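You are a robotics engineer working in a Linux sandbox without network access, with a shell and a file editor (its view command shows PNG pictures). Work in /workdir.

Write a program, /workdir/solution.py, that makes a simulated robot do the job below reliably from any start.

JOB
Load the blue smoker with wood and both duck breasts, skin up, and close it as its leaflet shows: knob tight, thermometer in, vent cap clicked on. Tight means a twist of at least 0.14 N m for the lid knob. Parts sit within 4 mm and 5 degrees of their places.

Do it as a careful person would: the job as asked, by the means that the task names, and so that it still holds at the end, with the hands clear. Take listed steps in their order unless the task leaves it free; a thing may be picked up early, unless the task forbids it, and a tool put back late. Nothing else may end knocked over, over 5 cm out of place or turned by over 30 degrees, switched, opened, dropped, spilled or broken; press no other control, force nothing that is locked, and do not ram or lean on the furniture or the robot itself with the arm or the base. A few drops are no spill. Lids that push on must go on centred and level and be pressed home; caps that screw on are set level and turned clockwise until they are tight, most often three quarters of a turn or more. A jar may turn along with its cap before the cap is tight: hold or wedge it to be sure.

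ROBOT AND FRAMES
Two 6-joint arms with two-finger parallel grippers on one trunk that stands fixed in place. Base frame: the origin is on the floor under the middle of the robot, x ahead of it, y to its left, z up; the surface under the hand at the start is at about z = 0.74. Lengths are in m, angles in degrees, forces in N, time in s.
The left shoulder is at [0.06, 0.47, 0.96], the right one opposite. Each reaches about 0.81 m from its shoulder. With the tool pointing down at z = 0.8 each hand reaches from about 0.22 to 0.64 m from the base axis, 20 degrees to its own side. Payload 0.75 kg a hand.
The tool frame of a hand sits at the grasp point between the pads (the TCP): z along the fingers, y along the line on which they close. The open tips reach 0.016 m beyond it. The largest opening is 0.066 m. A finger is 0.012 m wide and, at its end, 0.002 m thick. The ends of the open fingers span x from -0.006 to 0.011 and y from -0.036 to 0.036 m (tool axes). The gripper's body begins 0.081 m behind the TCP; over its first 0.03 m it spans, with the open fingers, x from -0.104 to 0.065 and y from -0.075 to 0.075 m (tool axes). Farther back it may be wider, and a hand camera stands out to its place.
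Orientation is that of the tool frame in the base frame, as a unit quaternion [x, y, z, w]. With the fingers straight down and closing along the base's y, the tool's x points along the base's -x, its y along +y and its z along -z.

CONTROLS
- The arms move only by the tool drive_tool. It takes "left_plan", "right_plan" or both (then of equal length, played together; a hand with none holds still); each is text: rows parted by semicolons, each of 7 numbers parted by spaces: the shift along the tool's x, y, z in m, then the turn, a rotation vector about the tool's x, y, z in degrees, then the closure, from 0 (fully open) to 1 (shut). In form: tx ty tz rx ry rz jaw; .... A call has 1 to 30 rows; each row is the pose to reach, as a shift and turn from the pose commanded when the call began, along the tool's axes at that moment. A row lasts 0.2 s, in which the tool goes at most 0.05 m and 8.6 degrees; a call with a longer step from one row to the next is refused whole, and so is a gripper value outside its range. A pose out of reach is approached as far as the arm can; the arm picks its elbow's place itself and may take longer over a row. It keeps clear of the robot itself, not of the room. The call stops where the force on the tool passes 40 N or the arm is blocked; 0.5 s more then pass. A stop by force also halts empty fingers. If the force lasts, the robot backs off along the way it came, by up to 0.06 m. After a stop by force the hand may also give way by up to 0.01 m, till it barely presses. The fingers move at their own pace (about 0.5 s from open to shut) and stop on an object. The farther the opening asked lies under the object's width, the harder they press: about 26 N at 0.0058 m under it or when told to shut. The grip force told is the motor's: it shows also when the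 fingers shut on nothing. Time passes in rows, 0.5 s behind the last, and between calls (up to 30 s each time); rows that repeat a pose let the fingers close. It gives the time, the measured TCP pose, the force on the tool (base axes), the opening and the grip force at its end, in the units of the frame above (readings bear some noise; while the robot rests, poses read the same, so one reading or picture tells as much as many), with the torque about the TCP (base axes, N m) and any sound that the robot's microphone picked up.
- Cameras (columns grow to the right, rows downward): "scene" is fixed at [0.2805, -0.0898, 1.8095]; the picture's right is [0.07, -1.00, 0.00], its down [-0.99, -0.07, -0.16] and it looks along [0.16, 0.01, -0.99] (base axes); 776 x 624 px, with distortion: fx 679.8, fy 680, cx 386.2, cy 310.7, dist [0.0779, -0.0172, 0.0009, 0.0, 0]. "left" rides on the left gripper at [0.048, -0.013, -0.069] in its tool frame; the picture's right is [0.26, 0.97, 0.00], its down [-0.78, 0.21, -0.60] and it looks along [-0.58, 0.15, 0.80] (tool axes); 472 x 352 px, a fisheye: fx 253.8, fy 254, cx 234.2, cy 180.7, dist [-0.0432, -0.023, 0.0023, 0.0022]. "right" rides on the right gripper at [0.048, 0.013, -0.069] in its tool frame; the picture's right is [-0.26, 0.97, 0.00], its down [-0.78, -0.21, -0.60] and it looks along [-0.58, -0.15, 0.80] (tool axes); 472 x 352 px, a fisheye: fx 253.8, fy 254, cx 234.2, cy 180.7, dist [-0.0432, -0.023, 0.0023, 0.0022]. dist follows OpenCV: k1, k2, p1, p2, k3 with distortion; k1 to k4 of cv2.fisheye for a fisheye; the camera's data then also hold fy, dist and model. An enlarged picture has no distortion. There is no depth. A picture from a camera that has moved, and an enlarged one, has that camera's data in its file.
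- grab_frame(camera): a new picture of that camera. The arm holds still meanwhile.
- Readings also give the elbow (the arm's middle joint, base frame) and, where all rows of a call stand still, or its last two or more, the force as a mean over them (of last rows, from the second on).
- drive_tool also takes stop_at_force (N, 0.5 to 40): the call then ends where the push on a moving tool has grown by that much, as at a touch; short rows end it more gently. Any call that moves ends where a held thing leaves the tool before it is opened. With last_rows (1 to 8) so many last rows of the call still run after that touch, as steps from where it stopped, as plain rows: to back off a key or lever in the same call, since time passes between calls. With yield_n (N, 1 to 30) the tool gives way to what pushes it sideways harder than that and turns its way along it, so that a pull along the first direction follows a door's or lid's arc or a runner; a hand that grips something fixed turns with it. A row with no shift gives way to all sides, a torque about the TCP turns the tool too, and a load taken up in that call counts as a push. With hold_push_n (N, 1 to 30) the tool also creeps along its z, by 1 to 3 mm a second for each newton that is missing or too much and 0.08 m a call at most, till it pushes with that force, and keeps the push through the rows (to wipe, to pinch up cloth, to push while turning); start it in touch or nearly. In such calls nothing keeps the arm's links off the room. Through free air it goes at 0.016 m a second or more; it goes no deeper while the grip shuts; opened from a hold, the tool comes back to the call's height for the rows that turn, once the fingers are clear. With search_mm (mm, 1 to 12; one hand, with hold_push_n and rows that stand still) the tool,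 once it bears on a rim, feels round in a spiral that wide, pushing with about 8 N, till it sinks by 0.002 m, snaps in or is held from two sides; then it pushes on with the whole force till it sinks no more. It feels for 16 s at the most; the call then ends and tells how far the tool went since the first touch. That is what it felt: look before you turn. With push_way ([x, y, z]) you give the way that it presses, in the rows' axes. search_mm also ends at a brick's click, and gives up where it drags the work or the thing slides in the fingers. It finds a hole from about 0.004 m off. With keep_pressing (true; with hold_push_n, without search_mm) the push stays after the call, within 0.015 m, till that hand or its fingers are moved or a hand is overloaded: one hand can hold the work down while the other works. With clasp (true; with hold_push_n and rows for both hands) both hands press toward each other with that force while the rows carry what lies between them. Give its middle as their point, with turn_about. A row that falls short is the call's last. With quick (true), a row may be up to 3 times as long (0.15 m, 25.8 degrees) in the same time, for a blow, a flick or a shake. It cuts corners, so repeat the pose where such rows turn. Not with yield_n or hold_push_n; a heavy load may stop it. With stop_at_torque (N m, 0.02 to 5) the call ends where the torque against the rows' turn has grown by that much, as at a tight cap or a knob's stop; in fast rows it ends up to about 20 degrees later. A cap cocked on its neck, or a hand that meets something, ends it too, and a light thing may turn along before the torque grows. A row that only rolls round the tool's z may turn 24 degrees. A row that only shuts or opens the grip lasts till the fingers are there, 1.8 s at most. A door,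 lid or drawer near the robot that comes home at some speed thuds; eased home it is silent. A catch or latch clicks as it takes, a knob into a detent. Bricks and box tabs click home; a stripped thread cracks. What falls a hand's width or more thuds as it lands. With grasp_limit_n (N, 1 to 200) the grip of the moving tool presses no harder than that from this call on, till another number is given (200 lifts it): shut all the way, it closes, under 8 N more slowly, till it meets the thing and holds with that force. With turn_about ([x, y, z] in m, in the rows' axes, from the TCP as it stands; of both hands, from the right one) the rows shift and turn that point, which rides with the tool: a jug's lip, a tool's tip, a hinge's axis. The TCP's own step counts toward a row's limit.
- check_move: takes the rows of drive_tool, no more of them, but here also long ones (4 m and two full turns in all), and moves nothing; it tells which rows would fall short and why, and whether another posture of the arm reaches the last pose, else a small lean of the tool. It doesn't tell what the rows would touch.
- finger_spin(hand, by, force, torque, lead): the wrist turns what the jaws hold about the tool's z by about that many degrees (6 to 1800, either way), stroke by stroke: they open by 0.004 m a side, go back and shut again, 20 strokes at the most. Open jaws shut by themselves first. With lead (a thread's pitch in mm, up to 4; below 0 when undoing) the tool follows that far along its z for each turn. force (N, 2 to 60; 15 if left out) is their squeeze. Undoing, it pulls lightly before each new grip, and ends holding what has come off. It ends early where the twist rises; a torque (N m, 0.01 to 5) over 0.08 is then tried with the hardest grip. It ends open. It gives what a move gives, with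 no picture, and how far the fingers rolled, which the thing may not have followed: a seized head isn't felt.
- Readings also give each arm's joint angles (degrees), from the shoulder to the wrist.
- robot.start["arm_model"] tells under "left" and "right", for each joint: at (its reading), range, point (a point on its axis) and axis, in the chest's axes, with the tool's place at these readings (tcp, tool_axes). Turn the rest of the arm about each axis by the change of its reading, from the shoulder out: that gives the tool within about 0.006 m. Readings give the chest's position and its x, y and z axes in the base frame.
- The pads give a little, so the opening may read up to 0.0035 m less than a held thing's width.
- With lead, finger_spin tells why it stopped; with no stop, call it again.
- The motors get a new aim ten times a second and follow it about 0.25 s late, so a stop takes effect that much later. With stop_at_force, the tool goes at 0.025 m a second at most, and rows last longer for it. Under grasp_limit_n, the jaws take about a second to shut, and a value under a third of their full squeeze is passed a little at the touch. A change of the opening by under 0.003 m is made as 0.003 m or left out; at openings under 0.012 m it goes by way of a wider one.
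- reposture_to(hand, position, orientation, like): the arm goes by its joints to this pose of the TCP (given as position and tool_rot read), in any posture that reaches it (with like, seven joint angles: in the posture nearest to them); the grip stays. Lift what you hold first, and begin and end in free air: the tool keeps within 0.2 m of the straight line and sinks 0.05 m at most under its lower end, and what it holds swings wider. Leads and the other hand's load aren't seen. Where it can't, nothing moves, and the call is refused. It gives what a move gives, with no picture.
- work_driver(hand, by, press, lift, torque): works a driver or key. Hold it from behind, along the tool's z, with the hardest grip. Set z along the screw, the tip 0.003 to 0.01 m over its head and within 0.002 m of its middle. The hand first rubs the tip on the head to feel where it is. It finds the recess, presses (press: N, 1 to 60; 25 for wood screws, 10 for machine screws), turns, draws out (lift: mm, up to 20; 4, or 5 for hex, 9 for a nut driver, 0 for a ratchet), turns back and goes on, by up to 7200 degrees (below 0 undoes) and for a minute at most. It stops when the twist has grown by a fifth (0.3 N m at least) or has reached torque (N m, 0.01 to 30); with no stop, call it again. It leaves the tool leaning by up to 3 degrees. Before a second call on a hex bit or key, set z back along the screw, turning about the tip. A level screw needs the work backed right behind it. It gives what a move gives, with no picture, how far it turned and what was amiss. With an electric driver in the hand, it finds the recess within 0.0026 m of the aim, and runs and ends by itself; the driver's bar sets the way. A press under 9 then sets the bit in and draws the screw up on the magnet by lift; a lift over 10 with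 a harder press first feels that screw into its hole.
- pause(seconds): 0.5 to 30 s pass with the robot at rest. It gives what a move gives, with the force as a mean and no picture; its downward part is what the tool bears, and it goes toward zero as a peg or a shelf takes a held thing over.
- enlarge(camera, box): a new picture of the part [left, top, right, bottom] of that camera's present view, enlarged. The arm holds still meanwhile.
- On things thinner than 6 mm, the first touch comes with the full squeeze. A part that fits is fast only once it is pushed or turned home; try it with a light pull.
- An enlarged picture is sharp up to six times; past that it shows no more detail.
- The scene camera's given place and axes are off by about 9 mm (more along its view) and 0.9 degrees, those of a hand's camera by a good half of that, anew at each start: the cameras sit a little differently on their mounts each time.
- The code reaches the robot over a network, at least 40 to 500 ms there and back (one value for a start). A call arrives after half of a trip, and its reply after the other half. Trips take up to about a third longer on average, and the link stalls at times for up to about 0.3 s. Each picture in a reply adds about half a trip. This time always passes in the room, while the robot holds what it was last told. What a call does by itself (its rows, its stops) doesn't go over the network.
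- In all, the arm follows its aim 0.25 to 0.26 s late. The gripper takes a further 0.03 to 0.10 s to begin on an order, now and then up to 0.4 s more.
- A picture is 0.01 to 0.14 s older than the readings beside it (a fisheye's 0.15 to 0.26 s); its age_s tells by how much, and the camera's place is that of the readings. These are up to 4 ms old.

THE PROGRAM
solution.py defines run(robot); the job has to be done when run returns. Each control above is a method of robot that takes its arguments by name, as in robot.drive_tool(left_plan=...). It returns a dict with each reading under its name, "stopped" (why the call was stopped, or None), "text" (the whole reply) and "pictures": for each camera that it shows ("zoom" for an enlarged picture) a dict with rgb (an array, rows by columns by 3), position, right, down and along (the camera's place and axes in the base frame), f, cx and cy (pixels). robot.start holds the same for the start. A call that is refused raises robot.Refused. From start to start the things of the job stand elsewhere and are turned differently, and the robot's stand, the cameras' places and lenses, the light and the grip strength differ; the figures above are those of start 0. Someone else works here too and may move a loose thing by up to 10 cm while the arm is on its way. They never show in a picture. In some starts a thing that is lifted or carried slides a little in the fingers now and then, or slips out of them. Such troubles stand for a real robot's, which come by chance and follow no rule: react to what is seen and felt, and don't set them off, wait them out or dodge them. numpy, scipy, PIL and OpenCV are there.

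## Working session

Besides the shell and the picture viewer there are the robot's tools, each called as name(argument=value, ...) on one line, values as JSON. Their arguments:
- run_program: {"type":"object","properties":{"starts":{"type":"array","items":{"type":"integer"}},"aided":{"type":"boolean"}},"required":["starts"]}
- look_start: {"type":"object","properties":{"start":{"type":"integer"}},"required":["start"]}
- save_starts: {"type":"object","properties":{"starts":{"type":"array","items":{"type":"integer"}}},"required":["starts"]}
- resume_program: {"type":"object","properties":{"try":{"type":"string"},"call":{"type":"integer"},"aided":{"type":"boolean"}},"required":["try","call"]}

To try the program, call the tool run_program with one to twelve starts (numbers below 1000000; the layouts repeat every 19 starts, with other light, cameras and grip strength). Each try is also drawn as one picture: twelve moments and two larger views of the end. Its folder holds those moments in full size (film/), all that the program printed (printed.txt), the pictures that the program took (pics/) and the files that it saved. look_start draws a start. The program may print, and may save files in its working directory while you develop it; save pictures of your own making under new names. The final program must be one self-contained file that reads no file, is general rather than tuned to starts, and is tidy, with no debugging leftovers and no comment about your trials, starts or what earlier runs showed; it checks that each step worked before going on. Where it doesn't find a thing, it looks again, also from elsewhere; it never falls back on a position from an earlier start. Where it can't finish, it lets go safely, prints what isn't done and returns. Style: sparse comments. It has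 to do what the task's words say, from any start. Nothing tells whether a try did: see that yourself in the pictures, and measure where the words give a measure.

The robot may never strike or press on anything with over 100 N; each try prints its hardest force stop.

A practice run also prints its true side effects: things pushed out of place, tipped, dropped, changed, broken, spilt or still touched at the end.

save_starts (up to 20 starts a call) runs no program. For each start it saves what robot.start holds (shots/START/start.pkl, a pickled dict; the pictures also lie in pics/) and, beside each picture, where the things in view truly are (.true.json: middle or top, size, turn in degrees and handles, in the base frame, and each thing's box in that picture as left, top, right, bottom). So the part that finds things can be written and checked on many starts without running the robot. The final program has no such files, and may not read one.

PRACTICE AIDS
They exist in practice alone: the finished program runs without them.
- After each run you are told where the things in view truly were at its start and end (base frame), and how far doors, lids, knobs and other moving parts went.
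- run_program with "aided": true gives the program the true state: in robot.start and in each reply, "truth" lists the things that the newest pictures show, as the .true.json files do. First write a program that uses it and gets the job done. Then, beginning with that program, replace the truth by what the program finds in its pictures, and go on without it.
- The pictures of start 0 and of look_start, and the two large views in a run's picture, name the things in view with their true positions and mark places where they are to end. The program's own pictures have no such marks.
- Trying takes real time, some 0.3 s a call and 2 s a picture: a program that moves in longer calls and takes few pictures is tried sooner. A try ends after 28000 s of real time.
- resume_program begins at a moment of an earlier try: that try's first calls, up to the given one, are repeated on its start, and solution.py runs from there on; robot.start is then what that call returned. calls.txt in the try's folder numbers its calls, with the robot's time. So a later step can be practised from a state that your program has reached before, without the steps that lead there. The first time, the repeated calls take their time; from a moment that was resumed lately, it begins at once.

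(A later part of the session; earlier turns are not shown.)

```bash
cd /workdir; cat src/f_world.py src/h_plan.py
```

```text
# ---------------------------------------------------------------- the things and how they are seen

MISTAKES = {"block": [flat(0, 0, 90, 0)], "grid": [flat(0, -12, 0, 0), flat(0, 12, 0, 0)]}


class Thing:
    """A thing whose pose is kept relative to what bears it: the table, another thing or an arm."""

    def __init__(self, belief, name):
        self.belief, self.name, self.sort = belief, name, name.split()[0]
        self.kind, self.parent, self.found = KINDS[self.sort], None, False
        belief.put(name, flat(400, 0, 0), [100] * 6)
        self.slot, self.origin, self.last, self.sighting = None, None, None, (np.nan, self.place())
        self.tries, self.misses, self.unseen, self.sought = 0, 0, False, False

    @property
    def blocks(self):
        return [self.name] + (self.parent.blocks if self.parent else [])

    def place(self):
        return self.parent.place() @ self.belief[self.name] if self.parent else self.belief[self.name]

    def known(self):
        return self.found and (not isinstance(self.parent, Thing) or self.parent.known())

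    def rides(self, other):
        return self is other or self.parent is other or (isinstance(self.parent, Thing) and self.parent.rides(other))

    def wanted(self):
        """The share of edges that confirms it: less if it was missed before and yet had not moved."""
        return max(0.2, self.kind.least - 0.15 - 0.08 * self.misses)

    def lose(self):
        self.last, self.found = self.place(), False

    def attach(self, parent, relative, sd):
        self.parent, self.found = parent, True
        self.belief.put(self.name, relative, sd)

    def rest(self, parent, z, shift, spin):
        """Takes the thing to stand level at a height in its new parent's frame."""
        T = inv(parent.place()) @ self.place() if parent else self.place()
        self.attach(parent, flat(*T[:2, 3], yaw_of(T), z), [shift, shift, 0.3, 0.2, 0.2, spin])


class World:
    def __init__(self, robot):
        self.robot, self.belief = robot, Belief()
        self.things = {name: Thing(self.belief, name) for name in (
            "lid", "pan", "stand", "thermometer", "cap", "guard", "grid", "board", "duck 1", "duck 2", "knob",
            "block 1", "block 2", "block 3")}
        self.belief.put("scene", np.eye(4), [8, 8, 12, 0.7, 0.7, 0.7])
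        self.arms = [Arm(robot, self.belief, name) for name in ("left", "right")]
        self.overview = Shot(robot.start["pictures"]["scene"])
        self.scene_mount = self.overview.T

    def known(self):
        return [thing for thing in self.things.values() if thing.known()]

    def scene_camera(self):
        error = self.belief["scene"]
        return pose(self.scene_mount[:3, 3] + error[:3, 3], error[:3, :3] @ self.scene_mount[:3, :3])

    def fit(self, shot, camera, blocks, subject, edges_at, size, slack=1.0, wanted=0.4):
        """Fits a subject's edges to a picture and takes the result in if enough of them match."""
        shot.T = start = camera()
        T, H = self.belief.slope(lambda: start @ inv(camera()) @ subject.place(), blocks + subject.blocks)
        ray = np.r_[T[:3, 3] - start[:3, 3], 0, 0, 0] * 0.3 / size
        spread = H @ self.belief.cov @ H.T + slack ** 2 * (np.diag([0.25] * 3 + [20 / size] * 3) ** 2 + np.outer(ray, ray))
        rounds = 4 if np.trace(spread[:3, :3]) > 30 or np.trace(spread[3:, 3:]) > 12 else 2
        step, information, share, count = fit_edges(shot, edges_at, T, spread, rounds)
        good = share > wanted and count > (12 if share > 0.5 else 16)
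        trace("  fit", subject.name, "ok" if good else "BAD", round(share, 2), count, step, "sd", np.sqrt(np.diag(spread))) if count or subject.name == self.focus else 0  # DEV
        if good:
            self.belief.absorb(H, spread, step, information)
            shot.T = camera()
        return share if good or (wanted > 1 and count > 12) else 0

    def around(self, thing, shot):
        """What may hide a thing in a picture; a hand's own load is masked instead."""
        near = [other for other in self.known()
                if other is not thing and norm((other.place() - thing.place())[:3, 3]) < 330
                and not (shot.fisheye and isinstance(other.parent, Arm))]
        return [(PLATFORM, pose(6 * EX))] + [(other.kind, other.place()) for other in near]

    def fit_thing(self, shot, camera, blocks, thing, wanted=0.4):
        eye, others, floor = camera()[:3, 3], self.around(thing, shot), thing.kind.lowest(thing.place()) + 1
        return self.fit(shot, camera, blocks, thing, lambda T: visible_edges(thing.kind, T, eye, others, floor),
                        thing.kind.size[:2].max(), 3 if thing.sort == "duck" else 1, wanted)

    def locate(self, shot, camera, blocks, thing, wanted=0.4, doubts=(0, 4), enough=0.72):
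        """Fits a thing as well as can be, trying with more doubt and from the poses it is easily mistaken for."""
        belief, loose = self.belief, isinstance(thing.parent, Arm)
        before = best = belief.save()
        most = 0
        scale = np.array([1, 0.25, 1, 0.3, 1.5, 0.3] if loose else [1, 1, 0, 0, 0, 1])
        for doubt in doubts:
            for mistake in [np.eye(4)] + MISTAKES.get(thing.sort, []) * (thing.parent is None):
                belief.restore(before)
                belief.value[thing.name] = belief[thing.name] @ mistake
                belief.blur(thing.name, doubt * scale)
                if doubt and not loose and len(blocks) > 1:
                    belief.blur(blocks[3], np.multiply(DRIFT, 2))
                share = self.fit_thing(shot, camera, blocks, thing, wanted)
                margin = 0.02 if not (doubt and most) else 0.15 if loose else 0.08
                if share > most + margin and (share > thing.kind.least + 0.05 or not (doubt and loose)):
                    most, best = share, belief.save()
            if most > (0.5 if loose and not doubt else enough):
                break
        belief.restore(best)
        shot.T = camera()
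        if most and thing.sort == "thermometer" and not is_tipped(thing.place()):
            self.read_dial(shot, thing, 20 if shot.fisheye else 180)
        return most

    def read_dial(self, shot, thing, limit):
        """Corrects the thermometer's turn about its stem, by less than a limit, from where its needle points."""
        def redness(points):
            return -sample(shot.tones, shot.project(apply(thing.place(), points + 52.8 * EZ))).sum(2)

        radii, across = np.linspace(3, 11.5, 12), np.linspace(-1.5, 1.5, 31)
        axes = np.array([rz(NEEDLE + angle).T for angle in range(360)])
        rays = redness(radii[:, None] * axes[:, None, 0])
        angle = gaussian_filter1d(np.percentile(rays - np.median(rays, 0), 30, axis=1), 2, mode="wrap").argmax()
        strip = redness(radii[:, None, None] * axes[angle, 0] + across[:, None] * axes[angle, 1])
        weight = np.maximum(1e-9, 2 * strip - strip.max(1, keepdims=True) - strip.min(1, keepdims=True))
        angle = wrap(angle + np.degrees(np.polyfit(radii, weight @ across / weight.sum(1), 1)[0]))
        trace("  dial", round(angle, 1))  # DEV
        if abs(angle) < limit:
            self.belief.value[thing.name] = self.belief[thing.name] @ pose(R=rz(angle))

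    def align(self, shot, camera, blocks, things):
        """Fits several things as one, which finds a camera's pose from far off."""
        anchor, eye, parts = things[0], camera()[:3, 3], []
        for thing in things:
            into = inv(anchor.place()) @ thing.place()
            rows = visible_edges(thing.kind, thing.place(), eye, self.around(thing, shot))
            parts.append(np.c_[apply(into, rows[:, :3]), rows[:, 3:6] @ into[:3, :3].T, rows[:, 6:9] @ into[:3, :3].T,
                               rows[:, 9:]][::2])
        return self.fit(shot, camera, blocks, anchor, lambda T: np.vstack(parts), 300, 6, 0.3)

    def in_view(self, shot, thing):
        """The share of a thing's edges that a picture can show."""
        T, eye = thing.place(), shot.T[:3, 3]
        points = apply(T, visible_edges(thing.kind, T, eye, self.around(thing, shot))[:, :3])
        seen = sample(shot.free, np.r_[shot.project(points), [[0, 0]]][None], cv2.INTER_NEAREST).sum()
        return seen / max(1, len(visible_edges(thing.kind, T, eye, [])))

    def grab(self, camera):
        return Shot(self.robot.grab_frame(camera=camera)["pictures"][camera])

    def fit_fingers(self, shot, arm, wanted):
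        return self.fit(shot, arm.camera, arm.blocks + [arm.mount], arm, lambda T: finger_edges(arm.width), 200, 0.5,
                        wanted)

    def calibrate(self, arm):
        """Finds where a hand's camera sits by the fingers, seen against one background after another."""
        for k, (x, yaw) in enumerate(itertools.product((360, 440, 280), (0, 60, -60))):
            arm.jump(pose([x, 200 * arm.side, 990], rz(yaw) @ DOWN))
            arm.open()
            self.focus = arm.name  # DEV
            if self.fit_fingers(self.grab(arm.name), arm, 0.92 - 0.03 * k):
                break
        arm.calibrated = True

    def look(self, arm, *things):
        """Looks with a hand's camera at what it holds, at these things and at landmarks; returns the shares matched."""
        shot, blocks, shares = self.grab(arm.name), arm.blocks + [arm.mount], {}
        trace("look", arm.name, "#%d" % mark(shot), "at", arm.place()[:3, 3], "q", arm.q); self.focus = things[0].name if things else None  # DEV
        if not arm.held and arm.width > OPEN - 3:
            self.fit_fingers(shot, arm, 0.6)
        shot.T = arm.camera()
        for finger in finger_solids(arm.width):
            shot.hide(arm.place(), finger, 1.2)
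        if arm.held:
            shares[arm.held] = self.locate(shot, arm.camera, blocks, arm.held, 0.3, (0, 2, 5, 11))
            wired = arm.held.sort == "grid"
            for part in arm.held.kind.outlines if wired else arm.held.kind.solids:
                shot.hide(arm.held.place(), part, 1.2 if wired else 2)
        marks = [thing for thing in self.known() if not thing.rides(arm) and self.in_view(shot, thing) > 0.3]
        marks.sort(key=lambda thing: norm(thing.place()[:3, 3] - shot.T[:3, 3]) / thing.kind.size[:2].max() ** 0.5)
        _, H = self.belief.slope(arm.camera, blocks)
        if marks and np.trace((H @ self.belief.cov @ H.T)[3:, 3:]) > 3:
            self.align(shot, arm.camera, blocks, marks)
        for thing in [thing for thing in marks if thing not in things and thing.sort != "duck"][:3]:
            self.fit_thing(shot, arm.camera, blocks, thing, 0.55)
        doubts = (0,) if arm.held and arm.held.kind.size.max() > 150 else (0, 4)  # a wide load hides too much
        for thing in things:
            shares[thing] = self.locate(shot, arm.camera, blocks, thing, thing.wanted(), doubts,
                                        0.45 if arm.held else 0.72)
        keep(shot)  # DEV
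        self.shot = shot
        return shares

    def hide_arms(self, shot):
        for arm in self.arms:
            _, points, _ = chain(arm.side, arm.q)
            for solid in hand_body(round(arm.width)).solids:
                shot.hide(arm.place(), solid, 10)
            for a, b in ((points[1], points[2]), (points[2], points[3])):
                shot.hide(np.eye(4), Solid(np.vstack([end + slab(40, 40, -40, 40).corners for end in (a, b)])), 10)

    def zoom(self, points, margin):
        """An enlarged scene picture around some points."""
        self.overview.T = self.scene_camera()
        pixels = self.overview.project(points)
        low, high = pixels.min(0) - margin * 0.65, pixels.max(0) + margin * 0.65
        grow = np.maximum(0, 110 - (high - low)) / 2
        low, high = np.clip([low - grow, high + grow], 0, self.overview.size)
        if (high - low).min() < 20:
            return None
        shot = Shot(self.robot.enlarge(camera="scene", box=[int(v) for v in (*low, *high)])["pictures"]["zoom"])
        shot.T = self.scene_camera()
        self.hide_arms(shot)
        trace("zoom", "#%d" % mark(shot)); self.focus = None  # DEV
        return shot

    def look_from_above(self, *things):
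        """Fits things on an enlarged scene picture; returns the shares matched."""
        shot = self.zoom(np.vstack([apply(thing.place(), thing.kind.wire) for thing in things]), 25)
        shares = {thing: self.fit_thing(shot, self.scene_camera, ["scene"], thing, 0.5) if shot else 0
                  for thing in things}
        keep(shot)  # DEV
        return shares

    def layout(self, *without):
        """The bodies around, with their poses, but for some things and what they bear."""
        return [(PLATFORM, np.eye(4))] + [(thing.kind, thing.place()) for thing in self.known()
                                          if not any(thing.rides(other) for other in without)]


def clearance(body, T, layout, far=30):
    return min([far] + [body.gap(T, other, U, far) for other, U in layout])


# ---------------------------------------------------------------- grasps and places

class Hold:
    """The tool's pose on a thing, with the fingertips at a point."""

    def __init__(self, point, R, width, room, cost):
        self.point, self.T, self.cost = point, pose(point - R @ TIP, R), cost
        self.width, self.opening, self.release = width, min(OPEN, width + 2 * room), min(OPEN, width + 7)
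        self.least = max(1.2, min(width - 4, 0.8 * width))
        self.note = round(yaw_of(R @ DOWN)), round(tilt_of(R @ DOWN)), room  # DEV


def holds(point, widths, lean, tilts=(0,), rooms=(8, 4.5), cost=0):
    """Holds for each direction of the closing line in widths that lean by up to lean and reach down to a point."""
    return [Hold(point + 4.8 * abs(ry(a)[0, 2]) * EZ, rz(yaw) @ rx(tilt) @ ry(-a) @ DOWN, width, room,
                 cost + (a / 20) ** 2 + (tilt / 4) ** 2 + (room < 7))
            for yaw, width in widths.items() for a in range(-(lean // 10) * 5, lean + 1, 5)
            for tilt in tilts for room in rooms]


def coaxial(z):
    """Holds from which the last joint alone turns a knob or dial."""
    turns = [rz(yaw) @ DOWN for yaw in range(0, 360, 15)]
    return [Hold(R @ TIP + (16 + z) * EZ, R, 36, room, room < 7) for R in turns for room in (8, 4.5)]


def slanted(z, widths, step=10):
    """Holds through a point of a thing's axis from all sides, for when it has tipped over."""
    turns = [(rz(yaw) @ ry(a) @ DOWN, width) for yaw, width in widths.items() for a in range(-175, 180, step)]
    return [Hold(z * EZ + 3 * R[:, 2], R, width, 7, 0) for R, width in turns]


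def behind(side, R):
    """A hold with both fingers just behind a long side of the stand, to push it."""
    hand = apply(pose(22 * EZ - R @ TIP, R), hand_body(40).wire)
    y = 24.5 - (side * hand[hand[:, 2] < 43, 1]).min()
    return Hold(np.array([0, side * y, 22]), R, 40, 0, (tilt_of(R @ DOWN) / 20) ** 2)


def all_round(width, step=15):
    return dict.fromkeys(range(0, 360, step), width)


SIDEWAYS, BLOCK_WIDTHS = (0, -3, 3, -6, 6), {-3: 26.5, 87: 30.3, 177: 26.5, 267: 30.3}
HOLDS = {
    "block": holds((0, 0, 3.5), BLOCK_WIDTHS, 30) + holds((0, 0, 7.5), BLOCK_WIDTHS, 30, cost=3),
    "duck": holds((0, 0, 4), {0: 50, 180: 50}, 40, SIDEWAYS),
    "guard": holds((0, 0, 28.5), {90: 12, 270: 12}, 45, SIDEWAYS, (10,)),
    "grid": holds((0, 0, 10), {0: 3, 180: 3}, 45, SIDEWAYS, (10,)),
    "lid": holds((0, 0, 42), all_round(6), 35, rooms=(10,)),
    "knob": coaxial(13) + holds((0, 0, 13), all_round(36, 30), 25, cost=4),
    "cap": holds((0, 0, 5), all_round(24), 0) + holds((0, 0, 5), all_round(24, 30), 25, cost=4),
    "thermometer": holds((0, 0, 41), all_round(36), 0) + holds((0, 0, 41), all_round(36, 30), 25, cost=4),
    "stand": holds((0, 0, 18), {0: 44, 180: 44}, 40),
}
SLANTED = {"block": slanted(8.5, BLOCK_WIDTHS), "cap": slanted(8.5, all_round(24, 45)),
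           "knob": slanted(19, all_round(36, 45)), "thermometer": slanted(44.5, all_round(36, 45)),
           "duck": slanted(12, {0: 50, 180: 50}, 5)}
KNOB_RIM, DIAL_RIM = coaxial(13), coaxial(41)
CAP_TOP = holds((0, 0, 17), all_round(0), 0, rooms=(17,))
LONG_WALLS = [hold for x in (-66.5, 66.5) for hold in holds((x, 0, 49.5), {90: 3, 270: 3}, 45, SIDEWAYS, (8,))]
SHORT_WALLS = {z: [hold for y in (-101.5, 101.5) for hold in holds((0, y, z), {0: 3, 180: 3}, 30, SIDEWAYS, (7,))]
               for z in (42, 52)}
BEHIND = [behind(side, rx(side * a) @ ry(b) @ rz(yaw) @ DOWN)
          for side, a, b, yaw in itertools.product((-1, 1), range(-15, 31, 5), range(-20, 21, 5), (90, 270))]
BAR_ENDS = [hold for y in (-43, 43) for hold in holds((0, y, 28.5), {90: 12, 270: 12}, 45, SIDEWAYS, (10,))]


def strain(arm, T):
    """What a tool pose costs for being near the end of the arm's reach."""
    q = ik(arm.side, T) if T[2, 2] < -0.33 else None
    if q is None or q[1] > 69 or q[2] < 41 or q[4] < 14 or q[4] > 115 or abs(q[5]) > 162:
        return np.inf
    return (np.maximum(0, [(q[1] - 64) / 3, (65 - q[2]) / 12, (30 - q[4]) / 10, (abs(q[5]) - 140) / 15]) ** 2).sum()


def crowding(T, width, kind, place, layout):
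    """What a tool pose costs for being near the thing it takes and those around."""
    hand = hand_body(round(width))
    if hand.lowest(T) < TABLE + 2 or HOUSING.lowest(T) < TABLE + 8:
        return np.inf
    gap = clearance(hand, T, layout, 8)
    if gap < 2 or hand.gap(T, kind, place, 2) < 1:
        return np.inf
    return (8 - gap) ** 2 / 10 + (14 - hand.gap(T, PLATFORM, np.eye(4), 14)) ** 2 / 25  # the arm shuns its own base


def plan_move(arms, sort, start, goals, before, after, limit=40.0):
    """The cheapest (cost, arm, hold, goal) that takes a thing from start to one of the goals, or None."""
    kind, options, best, picks = KINDS[sort], [], None, {}
    tipped = start is not None and is_tipped(start)

    def effort(arm, T):
        return strain(arm, T) + tipped * ((tilt_of(T @ pose(R=DOWN)) / 30) ** 2 + (20 * T[2, 1]) ** 2)

    for arm, hold in itertools.product(arms, SLANTED.get(sort, []) if tipped else HOLDS[sort]):
        cost = hold.cost + (effort(arm, start @ hold.T) if start is not None else 0)
        if cost < limit:
            options += [(cost + effort(arm, goal @ hold.T), arm, hold, goal) for goal in goals
                        if abs((goal @ hold.T)[2, 1]) < 0.2]
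    for cost, arm, hold, goal in sorted(options, key=lambda option: option[0]):
        if cost >= limit:
            break
        if start is not None:
            if hold not in picks:
                picks[hold] = crowding(start @ hold.T, hold.opening, kind, start, before)
            cost += picks[hold]
        if cost < limit:
            cost += crowding(goal @ hold.T, hold.release, kind, goal, after)
        if cost < limit - 0.2 and (start is None or arm.path(raised(start @ hold.T, 70), raised(goal @ hold.T, 70), 60)):
            best, limit = (cost, arm, hold, goal), cost - 0.3
    return best


def plan_touch(arms, thing, choices, layout):
    """The best (arm, hold) for working on a thing where it is."""
    def cost(option):
        arm, hold = option
        T = thing.place() @ hold.T
        return hold.cost + strain(arm, T) + (8 - clearance(hand_body(round(hold.opening)), T, layout, 8)) ** 2 / 10

    best = min(itertools.product(arms, choices), key=cost)
    if cost(best) == np.inf:
        raise Trouble(f"no hand reaches the {thing.sort}")
    return best


def plan_drag(arms, thing, choices, goal, layout):
    """The (arm, hold, pose) that slides a thing farthest toward a goal with the least strain."""
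    start, options, best, limit = thing.place(), [], None, np.inf
    way = between(start, goal)
    for arm, hold in itertools.product(arms, choices):
        worst = 0
        for share in np.linspace(0, 1, 13):
            worst = max(worst, strain(arm, nudge(start, share * way) @ hold.T))
            if worst == np.inf:
                break
            pushing = (start[:3, :3] @ hold.point)[:2] @ way[:2] < 0
            if share * norm(way[:2]) > 15 or share == 1:
                cost = hold.cost / 2 + worst + 3 * worst ** 2 + 2 * pushing + 25 * (1 - share)
                options.append((cost, arm, hold, nudge(start, share * way)))
    for cost, arm, hold, end in sorted(options, key=lambda option: option[0]):
        for T in (start, end):
            if cost < limit:
                cost += crowding(T @ hold.T, hold.opening, thing.kind, T, layout)
        if cost < limit:
            best, limit = (arm, hold, end), cost
    if not best:
        raise Trouble(f"no hand can slide the {thing.sort}")
    return best
```

```bash
cd /workdir; cat src/g_survey.py
```

```text
# ---------------------------------------------------------------- finding the things

# Mean and spread of a colour, as tones less those of the table, and what any other colour counts.
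COLOURS = {"wood": ((0, 0, 0), (0.4, 0.12, 0.045), 0.05), "blue": ((-0.17, 0.65, 0.05), (0.4, 0.25, 0.12), 0.02),
           "steel": ((0.2, 0.25, 0.01), (0.3, 0.1, 0.06), 0.05), "black": ((-0.25, 0.25, 0), (0.25, 0.12, 0.06), 0.05),
           "rubber": ((-0.95, 0.28, 0), (0.3, 0.15, 0.08), 0.05), "red": ((0, -0.35, -0.35), (0.3, 0.22, 0.15), 0.05),
           "skin": ((0.22, 0.08, 0.045), (0.25, 0.11, 0.075), 0.15), "cherry": ((0.17, 0, 0.01), (0.11, 0.1, 0.05), 0.35),
           "pale": ((0.18, 0.05, 0.04), (0.4, 0.3, 0.055), 0.05), "flesh": ((-0.1, -0.15, -0.28), (0.3, 0.18, 0.12), 0.05)}


def patch(x, y, z, a, b):
    return np.array([[x + i * a, y + k * b, z] for i in (-1, 0, 1) for k in (-1, 0, 1)])


AROUND = "wood", np.array([34 * rz(a)[:, 0] for a in range(0, 360, 30)])
PATCHES = {
    "pan": [("blue", patch(0, 0, 60, 52, 87))],
    "lid": [("blue", patch(0, 0, 40, 55, 45)), ("rubber", patch(0, GROMMET, 46, 2, 2))],
    "guard": [("steel", patch(0, 0, 27, 42, 78))], "grid": [("wood", patch(0, 0, 2, 45, 78))],
    "block": [("pale", patch(0, 0, 13, 6, 5)), ("cherry", patch(0, 0, 17, 8, 7)), AROUND],
    "duck": [("skin", patch(0, 0, 24, 30, 8))],
    "knob": [("black", patch(0, 0, 22, 7, 7)), AROUND], "cap": [("red", patch(0, 0, 10, 4, 4))],
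    "thermometer": [("steel", patch(0, 0, 48, 7, 7))], "stand": [("wood", patch(6, 0, 40, 1, 16))],
    "board": [("steel", np.vstack([patch(0, 0, 8, 6, 24), patch(0, 0, 8, 134, 27)]))],
}
FLESH_UP = [("flesh", patch(0, 0, 2, 30, 8))]
ROUND = "knob", "cap", "thermometer"
SYMMETRY = {"lid": 360, "stand": 360} | dict.fromkeys(ROUND, 1)
TIPPED = {"block": [ry(90), rx(90)], "cap": [ry(90), ry(180)], "knob": [ry(61), ry(90), ry(180)],
          "thermometer": [ry(68), ry(90), ry(180)], "duck": [ry(180)]}
ON_STAND = {"thermometer": flat(-18, 0, 0, 6), "cap": flat(22, 0, 0, 40)}
SURE, LIKELY = 0.33, 0.2  # merits of a place found for a thing
ORIGIN, CELLS, PITCH = np.array([50, -720]), (400, 680), 2


class TopView:
    """A picture redrawn from above on a level plane."""

    def __init__(self, shot, z):
        self.eye, self.z = shot.T[:3, 3], z
        x, y = np.indices(CELLS) * PITCH + ORIGIN[:, None, None]
        pixels = shot.project(np.dstack([x, y, np.full(CELLS, z)]))
        self.free = sample(shot.free, pixels, cv2.INTER_NEAREST) > 0
        self.tones = sample(shot.tones, pixels)
        table = self.free & (abs(x - 375) < 145) & (abs(y + 100) < 330) & (self.tones[..., 1] < -0.12)
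        self.tones -= np.median(self.tones[table], 0) if table.any() else 0

    def likeness(self, colour):
        mean, spread, least = COLOURS[colour]
        tones = self.tones - mean
        if colour == "cherry":
            tones[..., 0] -= cv2.resize(median_filter(self.tones[::4, ::4, 0], 9), CELLS[::-1])
        return (least + (1 - least) * np.exp(-0.5 * ((tones / spread) ** 2).sum(2)) * self.free).astype("f4")

    def edge_maps(self):
        """The strength of edges for eight directions of their normal."""
        gx, gy = np.gradient(self.tones, axis=(0, 1))
        sizes = [norm(gx * np.cos(a) + gy * np.sin(a), axis=2) for a in np.arange(8) * np.pi / 8]
        sizes = [np.maximum(0, sizes[k] - 0.7 * sizes[(k + 4) % 8]) for k in range(8)]
        return [np.where(self.free, cv2.GaussianBlur(cv2.dilate(size / (size + 0.03), np.ones((2, 2))), (0, 0), 0.8),
                         0.2).astype("f4") for size in sizes]

    def cells(self, points):
        points = self.eye + (points - self.eye) * (self.z - self.eye[2]) / (points[:, 2:] - self.eye[2])
        return (points[:, :2] - ORIGIN) / PITCH


def search(shot, sort, z, patches, rest=np.eye(3), area=None):
    """The scores and poses at which a picture looks most like a thing resting at height z, within an area."""
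    kind, found = KINDS[sort], []
    patches = FLESH_UP if sort == "duck" and rest[2, 2] < 0 else patches
    view = TopView(shot, z + 0.6 * kind.size[2])
    edges, colours = view.edge_maps(), [view.likeness(colour) for colour, _ in patches]
    half = int(np.clip((view.eye[2] - z) / 16, 20, 60))
    period = 360 if abs(rest[2, 2]) < 0.9 and sort in ROUND else SYMMETRY.get(sort, 180)
    yaws = np.arange(0, period, np.clip(800 // kind.size[:2].max(), 4, 10))
    tile = np.dstack(np.indices((2 * half, 2 * half))) * PITCH

    def mean_at(maps, cells, weights):
        total = np.zeros((2 * half, 2 * half), "f4")
        for image, (i, k), weight in zip(maps, np.rint(cells).astype(int) - half, weights):
            if min(i, k) >= 0:
                part = image[i:i + 2 * half, k:k + 2 * half]
                total[:part.shape[0], :part.shape[1]] += weight * part
        return total / (np.sum(weights) + 1e-9)

    for x, y in itertools.product(np.arange(190, 700, 2 * half * PITCH), np.arange(-560, 500, 2 * half * PITCH)):
        places = tile + [x, y]
        for yaw in yaws:
            T = kind.lying(rz(yaw) @ rest, *places[half, half], z)
            score = (places[..., 0] < 720) * (area(places, yaw) if area else 1.0)
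            for image, (_, points) in zip(colours, patches):
                score = score * mean_at([image] * len(points), view.cells(apply(T, points)), [1] * len(points))
            if score.max() < 0.15:
                continue
            rows = visible_edges(kind, T, view.eye, [])
            points = apply(T, rows[:, :3])
            cells = view.cells(points)
            tangent = view.cells(points + rows[:, 3:6] @ T[:3, :3].T) - cells
            bins = (np.rint(np.arctan2(tangent[:, 1], tangent[:, 0]) * 8 / np.pi).astype(int) + 4) % 8
            score = np.sqrt(score) * mean_at([edges[k] for k in bins], cells, rows[:, 12])
            for _ in range(4):
                i, k = np.unravel_index(score.argmax(), score.shape)
                found.append((score[i, k], places[i, k], yaw))
                score[max(0, i - 8):i + 9, max(0, k - 8):k + 9] = 0
    best = []
    for score, place, yaw in sorted(found, key=lambda item: -item[0])[:600]:
        if score > 0.15 and all(norm(place - other) > 0.6 * kind.size[:2].min() for _, other, _ in best):
            best.append((score, place, yaw))
    return [(score, kind.lying(rz(yaw) @ rest, *place, z)) for score, place, yaw in best[:4]]


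def leaning(kind, T, layout):
    """The pose in which a flat thing let down at T comes to rest on the bodies under it."""
    steps = [np.arange(1.5 - size / 2, size / 2, 3) for size in kind.size[:2]]
    points = apply(T, [(x, y, 0) for x, y in itertools.product(*steps)])
    cloud = np.c_[points[:, :2] - T[:2, 3], heights(points, layout)]
    planes = Solid(np.r_[cloud, np.zeros((1, 3))]).planes
    plane = max(planes[planes[:, 2] > 0.01], key=lambda plane: plane[3] / plane[2])
    tilt = unit(np.cross(EZ, plane[:3])) * np.degrees(np.arccos(plane[2]))
    return pose([*T[:2, 3], -plane[3] / plane[2]], turn(tilt) @ T[:3, :3])


class Survey(World):
    """Keeps track of what stands where on the table."""

    def __init__(self, robot):
        super().__init__(robot)
        self.left_end, self.room, self.tones = -np.inf, None, None
        self.beyond, self.explored = np.full(CELLS, 20.0), False  # the room where the scene camera does not see
        for name, T in ON_STAND.items():
            self.things[name].attach(self.things["stand"], T, [1, 1, 0.3, 0.5, 0.5, 2])

    def rise(self, arm, z=905):
        for _ in range(4):
            with suppress(Stopped):
                if arm.place()[2, 3] < z - 8:
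                    arm.go(arm.over(arm.place(), z), 20)

    def park_arms(self):
        for arm in self.arms:
            if not arm.parked:
                self.rise(arm)
                arm.jump(pose([20, arm.side * 200, 1030], rz(-arm.side * 90) @ DOWN))
                arm.parked = True

    def suppose(self, thing, T, camera, blocks, firm):
        """Puts a thing where a camera seems to show it, as unsure as that camera's pose."""
        relative = inv(camera()) @ T

        def seen():
            eye, there = camera()[:3, 3], camera() @ relative
            position = eye + (there[:3, 3] - eye) * (T[2, 3] - eye[2]) / (there[2, 3] - eye[2])
            return pose(position, rz(yaw_of(there @ inv(T))) @ T[:3, :3])

        shift, spin = 3 + thing.kind.size.max() / 40, 2 + 250 / thing.kind.size.max()
        rise, tilt = (4, 7) if not firm else (0.7, 2) if is_tipped(T) else (0.3, 0.1)
        thing.parent, thing.found = None, True
        self.belief.derive(thing.name, seen, blocks, [shift, shift, rise, tilt, tilt, spin])

    def trail(self, thing, z, reach):
        """Where a lost thing can be: where it was, or within reach where the table has changed since it was seen."""
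        tones, then = thing.sighting
        still = norm(cv2.GaussianBlur(self.tones - tones, (0, 0), 1.5), axis=2) < 0.06
        still = cv2.erode(still.astype("u1"), np.ones((int(thing.kind.size[:2].min() * 0.64) | 1,) * 2))

        def area(places, _):
            pixels = self.overview.project(np.dstack([places, np.full(places.shape[:2], z + thing.kind.size[2] / 2)]))
            way = norm(places - thing.last[:2, 3], axis=2)
            changed = sample(still, pixels, cv2.INTER_NEAREST) == 0
            return (way < 15) | (norm(places - then[:2, 3], axis=2) < 15) | ((way < reach) & changed)

        return area

    def searches(self, thing):
        """Where and how to search for a thing, in order: the height, colours, ways of resting and area."""
        sort, last, board = thing.sort, thing.last, self.things["board"]
        riders = [other for other in self.things.values() if other.parent is thing and other.found]
        plain, upright = PATCHES[sort][:sort not in ("pan", "grid")], [np.eye(3)]
        full = PATCHES[sort] + [(colour, apply(self.belief[other.name], points))
                                for other in riders for colour, points in PATCHES[other.sort]]

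        def on_board(places, yaw):
            local = (places - board.place()[:2, 3]) @ board.place()[:2, :2]
            return (abs(local) < [100, 12]).all(2) & (abs(wrap(yaw - yaw_of(board.place()), 180)) < 12)

        if sort == "duck" and board.known() and last is None:
            yield TABLE + board.kind.size[2], full, upright, on_board
        if last is not None:
            z = thing.kind.lowest(last)
            yield z, plain, upright + TIPPED.get(sort, []), self.trail(thing, z, 140)
        z = TABLE + (thing.slot[3] if thing.slot else 0)
        area = None if last is None else self.trail(thing, z, np.inf)
        yield z, plain if riders and sort != "stand" else full, upright, area
        if last is not None and sort in TIPPED:
            yield z, plain, TIPPED[sort], area

    def candidates(self, thing, shot, z, patches, rests, area):
        """The likely poses of a thing with their scores, the likeliest first."""
        free, usual = shot.free.copy(), -90 if thing.last is None else yaw_of(thing.last)
        for other in self.known():
            if other.sort == thing.sort or not (area or (other.sort, thing.sort) == ("board", "duck")):
                for solid in other.kind.solids:
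                    shot.hide(other.place(), solid, 0)
        places = [place for rest in rests for place in search(shot, thing.sort, z, patches, rest, area)]
        places.sort(key=lambda place: -place[0])
        shot.free = free
        trace("FIND", thing.name, area and area.__name__, [(round(float(s), 2), T[:2, 3], round(tilt_of(T))) for s, T in places[:6]])  # DEV
        return [(score, T if is_tipped(T) or (thing.sort in SYMMETRY and not thing.slot)
                 else flat(*T[:2, 3], wrap(yaw_of(T) - usual, 180) + usual, T[2, 3])) for score, T in places[:9]]

    def restings(self, thing, T, eye):
        """The poses that a thing appearing at T may have, each with its bearer, if seated, and whether it lies flat."""
        kind, layout = thing.kind, self.layout(thing)
        sight = apply(T, kind.middle) - eye

        def at(z):
            return pose(T[:3, 3] + sight * (z - kind.lowest(T)) / sight[2], T[:3, :3])

        if thing.slot:
            return [(T, None, True)]
        seats = [(self.things[name], flat(0, y, 0, z)) for sort, name, y, z in SLOTS if sort == thing.sort]
        seats += [(self.things["stand"], seat) for sort, seat in ON_STAND.items() if sort == thing.sort]
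        seats = [(bearer, bearer.place() @ seat) for bearer, seat in seats if bearer.known() and not is_tipped(T)]
        seated = [(at(U[2, 3]), bearer, True) for bearer, U in seats if norm((at(U[2, 3]) - U)[:2, 3]) < 10]
        cocked = [(U @ pose([11 * s, 0, 21.6], ry(-23 * s)), None, False) for _, U in seats for s in (-1, 1)
                  if thing.sort == "guard" and norm((T - U)[:2, 3]) < 30]  # with one skirt on a ledge
        z = kind.lowest(T)
        for _ in range(2):
            z = heights(apply(at(z), [kind.middle]), layout)[0]
        firm = np.ptp(heights(apply(at(z), kind.middle + 0.8 * (kind.wire - kind.middle)), layout)) < 2
        if thing.last is None:
            return [(at(z) if firm else T, None, True)]
        poses = [at(z)] * (thing.sort != "thermometer" or is_tipped(T))  # it cannot stand on its stem
        if not firm and not is_tipped(T) and thing.sort not in ROUND:
            poses += [U for U in (at(TABLE), leaning(kind, at(z / 2 + TABLE / 2 + 5), layout)) if not is_tipped(U)]
        return seated + cocked + [(U, None, firm) for U in poses]

    def clashes(self, thing, bearer):
        """Whether a thing would stand inside another one."""
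        core = apply(thing.place(), thing.kind.middle + 0.6 * (thing.kind.wire - thing.kind.middle))
        return any(other.kind.gap_to(apply(inv(other.place()), core), 1) < -5 for other in self.known()
                   if not (other.slot or other.rides(thing) or other is bearer))

    def find_in(self, thing, shot, camera, blocks, bar):
        """Searches a picture for a thing and checks the likely places, on enlarged pictures if it is the scene's.

        Returns the merit of the best place, which is taken if that passes the bar.
        """
        before, parent, best = self.belief.save(), thing.parent, None
        most, sure = 0, False
        for how in list(self.searches(thing)):
            shot.T = camera()
            for score, T in [] if sure else self.candidates(thing, shot, *how):
                if sure and norm((T - best[1])[:2, 3]) > 45:
                    continue
                close = shot if shot.fisheye else self.zoom(apply(T, thing.kind.wire), 30)
                for U, bearer, firm in self.restings(thing, T, camera()[:3, 3]) if close else []:
                    self.suppose(thing, U, camera, blocks, firm)
                    share = self.locate(close, camera, blocks, thing, 0.4, doubts=(0,))
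                    share *= min(1, 2 * self.in_view(close, thing)) * (not self.clashes(thing, bearer))
                    stayed = thing.last is not None and norm(between(thing.last, thing.place())[:3]) < 6
                    unmarked = tilt_of(U) > 150 and thing.sort in ROUND
                    share += 0.1 * unmarked + 0.08 * stayed + 0.06 * bool(bearer) - 0.04 * (not firm)
                    trace("   as", round(tilt_of(U)), U[:3, 3], bearer and bearer.name, firm, round(share, 2), "->", thing.place()[:3, 3], round(tilt_of(thing.place())))  # DEV
                    share -= thing.kind.least
                    if share > -0.1 and share + score / 2 > most:
                        most, best = share + score / 2, (self.belief.save(), U, bearer)
                        sure = share > 0.12 and most > SURE
                    self.belief.restore(before)
                    thing.parent, thing.found = parent, False
                keep(close)  # DEV
        if most > bar:
            saved, U, bearer = best
            self.belief.restore(saved)
            thing.parent, thing.found, thing.sought, thing.misses = None, True, False, 0
            thing.sighting = self.tones, thing.place()
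            if bearer:
                thing.rest(bearer, (inv(bearer.place()) @ U)[2, 3], 1.5, 1.5)
            audit(self, thing, None)  # DEV
        trace("MERIT", thing.name, round(most, 2), bar)  # DEV
        return most

    def look_for(self, thing, view=None, bar=SURE):
        """Searches for a thing from a view, which is an arm and its pose, or else with the scene camera."""
        if view is None:
            return self.find_in(thing, self.overview, self.scene_camera, ["scene"], bar)
        arm, T = view
        arm.jump(T)
        arm.open()
        self.look(arm)
        merit = self.find_in(thing, self.shot, arm.camera, arm.blocks + [arm.mount], bar)
        self.park_arms()
        return merit

    def scan(self, thing):
        """Searches from many views, the nearest first; if none leaves no doubt, it takes the best."""
        last = (400, 0) if thing.last is None else thing.last[:2, 3]
        views = [(self.arms[y <= 0], pose([x, y, 980], ry(8) @ DOWN))
                 for x in (200, 320, 470) for y in (-400, -200, 0, 200, 380)]
        views = sorted([(arm, T) for arm, T in views if arm.joints_for(T) is not None],
                       key=lambda view: norm(view[1][:2, 3] + [60, 0] - last)) + [None]
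        merits = []
        while not thing.found and len(merits) < len(views):
            merits.append(self.look_for(thing, views[len(merits)]))
        if not thing.found and max(merits) > LIKELY:
            self.look_for(thing, views[np.argmax(merits)], LIKELY)
        return thing.found

    def survey(self):
        """Checks the things on the table against a new scene picture and finds those that have gone."""
        self.park_arms()
        shot = self.overview = self.grab("scene")
        shot.T = self.scene_camera()
        self.hide_arms(shot)
        self.tones = np.where(shot.free[..., None], shot.tones, np.nan)
        trace("SURVEY #%d" % mark(shot)); self.focus = None  # DEV
        for thing in self.things.values():
            if not thing.found and thing.last is not None:
                self.look_for(thing)
        standing = [thing for thing in self.things.values() if not thing.parent and thing.sort != "duck"]
        riding = [thing for thing in self.things.values() if not (thing in standing or thing.slot or thing.sort == "pan")]
        for things in (standing, riding):
            for thing in things:
                if thing.found and self.in_view(shot, thing) > 0.5:
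                    if (self.fit_thing(shot, self.scene_camera, ["scene"], thing, 2) > 0.55
                            or self.look_from_above(thing)[thing]):
                        thing.sighting = self.tones, thing.place()
                    else:
                        thing.lose()
                elif thing.found and thing.misses:
                    thing.lose()
            for thing in [thing for thing in things if not thing.found and self.look_for(thing) <= SURE]:
                if not thing.sought and not self.scan(thing):
                    thing.sought = thing.last is not None and thing.sort not in ("pan", "lid")  # it may be covered
                    if not thing.sought:
                        raise Trouble(f"the {thing.sort} is nowhere to be seen")
        shot.T = self.scene_camera()
        keep(shot)  # DEV
        self.room = self.map_table(shot)

    def explore(self):
        """Maps with a hand's camera the far right of the table, which the scene camera may not show."""
        arm = self.arms[1]
        self.explored = True
        for y in (-520, -400):
            arm.jump(pose([250, y, 1000], ry(8) @ DOWN))
            arm.open()
            self.look(arm)
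            self.beyond = self.map_table(self.shot)

    def map_table(self, shot):
        """How far each point of the table is from things that are no part of the job."""
        view = TopView(shot, TABLE)
        for thing in self.known():
            shot.hide(thing.place(), Solid(thing.kind.wire), 12)
            self.left_end = max(self.left_end, apply(thing.place(), thing.kind.wire)[:, 1].max())
        x, y = np.indices(CELLS) * PITCH + ORIGIN[:, None, None]
        unknown = (cv2.erode(TopView(shot, TABLE).free.astype("u1"), np.ones((5, 5))) > 0) & (x > 240) & (x < 640)
        sharp = norm(np.dstack(np.gradient(view.tones, axis=(0, 1))), axis=2) > 0.04
        odd = (view.likeness("wood") < 0.15) & ((view.tones[..., 0] > 0.05) | (view.tones[..., 2] < -0.1))
        odd = (odd | sharp) & unknown & (y < self.left_end - 35)
        _, clusters = cv2.connectedComponents(cv2.dilate(odd.astype("u1"), np.ones((13, 13))))
        bare = np.ones(CELLS, "u1")
        for k in np.nonzero(np.bincount(clusters[odd]) > 150)[0]:
            cv2.fillConvexPoly(bare, cv2.convexHull(np.argwhere(odd & (clusters == k))[:, ::-1].astype("i4")), 0)
        return np.where(view.free, cv2.distanceTransform(bare, cv2.DIST_L2, 3) * PITCH, self.beyond)

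    def room_at(self, points):
        i, k = np.clip((points[:, :2] - ORIGIN) // PITCH, 0, np.subtract(CELLS, 1)).astype(int).T
        return self.room[i, k].min()

    def is_bare(self, points):
        return self.room_at(points) > 40 and points[:, 1].max() < self.left_end - 35
```

```bash
cd /workdir; cat src/i_hands.py
```

```text
# ---------------------------------------------------------------- handling

WEIGHTS = {"pan": 12, "lid": 4.6, "guard": 1.8, "duck": 1.6, "stand": 1.3, "grid": 0.7}  # N
GRIPS = {"duck": 5, "cap": 3}  # N; anything else takes the full grip
DEPTHS = {"guard": 17, "grid": 15.5, "lid": 7, "knob": 8, "cap": 10.5, "thermometer": 34}  # from first touch to seat
RESTS = {"block": 7, "guard": 5, "duck": 7, "knob": 4.2, "cap": 5.2, "thermometer": 17}  # higher is not in the seat
LEVEL = {"grid": 2.5, "lid": 1.6}
UNGUIDED, PEGS = ("block", "guard", "duck"), ("knob", "thermometer")


class Hands(Survey):
    """Taking, carrying, sliding and setting down."""

    def confirm(self, arm, thing):
        """Checks a thing from close by; if glare hides it time and again, the scene camera's word has to do."""
        self.belief.blur(thing.name, [0.4, 0.4, 0, 0, 0, 0.4])
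        if not self.look(arm, thing)[thing] and thing.misses < 2:
            thing.misses += 1
            raise Trouble(f"the {thing.sort} is not where it was")

    def approach(self, arm, thing, hold):
        """Brings the open hand over a thing; returns what gives the tool pose at a height above the hold."""
        def aim(height=0.0):
            return raised(thing.place() @ hold.T, height)

        trace("GRASP", thing.name, arm.name, hold.note, thing.place()[:3, 3])  # DEV
        planned, arm.hold = thing.place(), hold
        arm.jump(arm.over(aim(), max(915, aim(90)[2, 3])))
        arm.open()
        self.look(arm)
        arm.jaw = 1 - hold.opening / OPEN
        for height in (55, 22):
            arm.go(aim(height))
            self.confirm(arm, thing)
            if norm(between(planned, thing.place())[:3 if thing.sort in ROUND else 6]) > 20:
                raise Trouble(f"the {thing.sort} stands otherwise than planned")
        return aim

    def enclose(self, arm, thing, hold):
        aim = self.approach(arm, thing, hold)
        arm.go(aim(7), 8)
        arm.settle(aim(7), 1.0)
        if arm.creep(aim())[2] < -4.5:
            for other in HOLDS.get(thing.sort, []):
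                other.cost += abs(other.T[:3, 1] @ hold.T[:3, 1])
            raise Trouble(f"the fingers meet something beside the {thing.sort}")
        arm.settle(aim())
        self.look(arm, thing); audit(self, thing, None); trace("  grasp miss", between(aim(), arm.place()))  # DEV

    def grip(self, arm, thing):
        most = arm.hold.width + (7 if thing.sort == "pan" else 3)
        arm.shut(GRIPS.get(thing.sort, 200))
        if arm.width > most and thing.sort in GRIPS:  # a light grip stalls if the fingertips rub on something
            arm.creep(raised(arm.place(), 2.5))
            arm.shut(GRIPS[thing.sort])
        if not arm.hold.least < arm.width < most:
            raise Trouble(f"the fingers closed to {arm.width:.0f} mm on the {thing.sort}")

    def grasp(self, arm, thing, hold):
        self.enclose(arm, thing, hold)
        self.grip(arm, thing)
        thing.origin, thing.misses = (thing.parent, self.belief[thing.name]), 0
        relative = inv(arm.place()) @ thing.place()
        relative[1, 3] -= apply(relative, hold.point)[1]
        thing.attach(arm, relative, [1.2, 1, 1.2, 1.5, 2, 1.5])
        arm.held = thing

    def mislay(self, thing):
        """Notes that a thing has to be sought somewhere below where it was."""
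        T = thing.place()
        floor = heights(apply(T, [thing.kind.middle]), self.layout(thing))[0]
        thing.attach(None, raised(T, floor - thing.kind.lowest(T)), [5] * 6)
        thing.lose()

    def let_go(self, arm, parent, z, shift=2.0, spin=2.0):
        thing, arm.held = arm.held, None
        if parent or tilt_of(thing.place()) < 10:
            thing.rest(parent, z, shift, spin)
        else:
            self.mislay(thing)
        arm.relax()
        arm.open(arm.hold.release)
        arm.go(raised(arm.place(), 50), 12)
        if thing.found:
            self.look(arm, thing)
            audit(self, thing, thing.parent)  # DEV

    def check_load(self, arm, *things):
        """Looks at how the held thing sits, and at some other things."""
        thing = arm.held
        if arm.width < arm.hold.least:
            raise Trouble(f"the {thing.sort} slipped out")
        self.belief.blur(thing.name, [0.25, 0.1, 0.25, 0.3, 0.5, 0.2])
        shares = self.look(arm, *things)
        if things and thing.kind.size.max() > 100:
            audit(self, thing, things[0])  # DEV
            self.belief.blur(thing.name, [1.5, 1.5, 0.3, 0, 0, 0.8])
            for other, share in self.look_from_above(thing, *things).items():
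                shares[other] += share
        for other in things:
            if not shares[other] and self.in_view(self.shot, other) > 0.3:
                other.misses += 1
                raise Trouble(f"the {other.sort} is not where it was")
        if things and not shares[thing] and not thing.unseen:  # after one fresh grip it is set in by feel
            thing.unseen = True
            raise Trouble(f"the {thing.sort} is not seen in the hand")
        return shares[thing]

    def carry(self, arm, goal, margin):
        """Takes the held thing to a tool pose, as low as what stands on the way allows."""
        thing, start = arm.held, arm.place()
        layout, hand = self.layout(thing), hand_body(round(arm.width))

        def is_clear(tool):
            T = tool @ self.belief[thing.name]
            points = apply(T, thing.kind.wire)
            return (clearance(thing.kind, T, layout, margin) >= margin and clearance(hand, tool, layout, 14) >= 14
                    and (points[:, 2].min() > TABLE + 50 or self.room_at(points) > 15))

        for z in max(start[2, 3], goal[2, 3]) + np.arange(0, 150, 12):
            path = arm.path(at_height(start, z), at_height(goal, z))
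            if path and all(is_clear(arm.place(q)) for q in path):
                if z > start[2, 3] + 2:
                    arm.go(at_height(start, z), 15)
                arm.go(at_height(goal, z), 20)
                if z > goal[2, 3] + 2:
                    arm.go(goal, 12)
                return
        raise Trouble(f"there is no way for the {thing.sort}")

    def hover(self, arm, aim, parent, height, via=()):
        """Lifts the held thing and brings it over its place, by way of some points as far as they are in reach."""
        thing = arm.held
        arm.load = -WEIGHTS.get(thing.sort, 0) * EZ
        arm.go(raised(arm.place(), 22), 8)
        margin = 14 if self.check_load(arm) else 35
        for point in via:
            stop = nudge(aim(height), np.r_[point - (aim() @ self.belief[thing.name])[:2, 3], np.zeros(4)])
            if strain(arm, stop) < np.inf:
                self.carry(arm, stop, margin)
        self.carry(arm, aim(height), margin)
        if parent:
            self.belief.blur(parent.blocks[-1], [0.4, 0.4, 0, 0, 0, 0.2])
        for _ in range(3):
            self.check_load(arm, *[parent] * bool(parent))
            audit(self, thing, parent)  # DEV
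            miss = between(arm.place(), aim(height))
            if norm(miss[:2]) < 2.5 and norm(miss[3:]) < 1.5:
                break
            arm.go(aim(height), 8)

    def line_up(self, arm, aim, parent, height):
        """Brings the held thing closely over its place."""
        foot = self.belief[arm.held.name][:3, 3]
        if norm((aim(height) - arm.place())[:3, 3]) > 5:
            arm.go(aim(height), 10)
        for _ in range(3):
            arm.settle(aim(height), point=foot)
            self.check_load(arm, parent)
            audit(self, arm.held, parent)  # DEV
            if norm(between(arm.place() @ pose(foot), aim(height) @ pose(foot))[[0, 1, 5]]) < 0.9:
                break

    def lower(self, arm, aim, height, stir=0.0, end=-2.5):
        """Sets the held thing down from a height above its place, feeling for it; tells how high it came to rest."""
        foot = self.belief[arm.held.name][:3, 3]
        if stir:
            arm.creep(aim(height - 3), foot, learn=False)
            height -= 11
            miss = arm.creep(aim(height), foot, stir, learn=False)
            trace("  stirred to", round(height, 1), "miss", miss)  # DEV
            if miss[2] < -4:
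                return height - miss[2]
        levels, step = np.linspace(height, end, int((height - end) / 6 + 2.6), retstep=True)
        rest = np.inf
        for height in levels[1:]:
            last, rest = rest, height - arm.creep(aim(height), foot, learn=False)[2]
            trace("  lowered to", round(height, 1), "rest", round(rest, 1), between(arm.place() @ pose(foot), aim(height) @ pose(foot)))  # DEV
            if rest > height + 4 and rest > last + 0.6 * step:
                break
        return rest

    def seat(self, arm, aim, parent):
        """Lowers the held thing into its seat, feeling for the way in."""
        sort = arm.held.sort
        depth, peg = DEPTHS.get(sort, 0), sort in PEGS
        gap = depth + 4.5 + peg if depth else 7
        if sort == "guard":  # its skirts have to pass the ledges first
            self.line_up(arm, aim, parent, 48)
            self.lower(arm, aim, 48, end=gap + 2)
        for stir in (2, 3.5, 2.5, 4.5, 3):
            self.line_up(arm, aim, parent, gap)
            rest = self.lower(arm, aim, gap, stir * (sort not in PEGS + UNGUIDED))
            trace("REST", sort, rest)  # DEV
            if peg and rest > 3:
                arm.press(6, **{"search_mm": 4} if rest > depth - 5 - depth / 10 else {})
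                rest = (arm.place() - aim())[2, 3]
                trace("REST after search", rest)  # DEV
            if sort in LEVEL and rest < 5.5:
                self.belief.blur(arm.held.name, [2] * 6)
                self.look(arm)
                trace("LEVEL", sort, round(rest, 1), turn_of(arm.held.place())[:2], round(tilt_of(arm.held.place()), 1)); audit(self, arm.held, parent)  # DEV
                if rest < 4.8 and tilt_of(arm.held.place()) < LEVEL[sort]:
                    return
            elif rest < RESTS.get(sort, 0):
                if sort in UNGUIDED:
                    self.line_up(arm, aim, parent, max(rest, 0) + 0.5)
                return
            self.belief.blur(parent.blocks[-1], [1, 1, 0, 0, 0, 0.5])
        raise Trouble(f"the {sort} does not go into its seat")

    def put(self, arm, parent, goal, via=()):
        """Carries the held thing to a pose on the table or on another thing and lets it go there."""
        thing = arm.held

        def aim(above=0.0):
            return raised((parent.place() @ goal if parent else goal) @ inv(self.belief[thing.name]), above)

        miss = between(arm.place(), aim())
        if parent and thing.sort in UNGUIDED and norm(miss[:3]) < 9 and norm(miss[3:]) < 12:
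            self.check_load(arm, parent)
            self.line_up(arm, aim, parent, 2)
        elif parent:
            self.hover(arm, aim, parent, max(parent.kind.size[2] + 15 - goal[2, 3], 20))
            self.seat(arm, aim, parent)
        else:
            self.hover(arm, aim, None, 22, via)
            self.lower(arm, aim, 22)
        self.let_go(arm, parent, goal[2, 3])

    def set_aside(self, thing, plan, via=()):
        _, arm, hold, goal = plan
        self.grasp(arm, thing, hold)
        self.put(arm, None, goal, via)

    def drag(self, thing, choices, goal):
        arm, hold, end = plan_drag(self.arms, thing, choices, goal, self.layout(thing))
        self.grasp(arm, thing, hold)
        aim = end @ inv(self.belief[thing.name])
        arm.load = unit(arm.place()[:3, 3] - aim[:3, 3]) * WEIGHTS[thing.sort]
        with suppress(Trouble):
            way = between(arm.place(), aim)
            if norm(way[:2]) > 40:
                arm.go(nudge(aim, -way * 25 / norm(way[:2])), 10)
            arm.go(aim, 6)
        self.let_go(arm, None, TABLE, 5, 4)

    def shove(self, thing, choices, goal):
        """Slides a light thing with the fingers behind it."""
        choices = [hold for hold in choices if hold.point @ (inv(thing.place()) @ goal)[:3, 3] < 0]
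        arm, hold, end = plan_drag(self.arms, thing, choices, goal, self.layout(thing))
        aim = self.approach(arm, thing, hold)
        arm.go(aim(), 6)
        arm.go(end @ hold.T, 4)
        thing.attach(None, end, [3, 3, 0.3, 0.2, 0.2, 5])
        arm.go(arm.over(arm.place(), TABLE + 120), 10)
        self.look(arm, thing)
```

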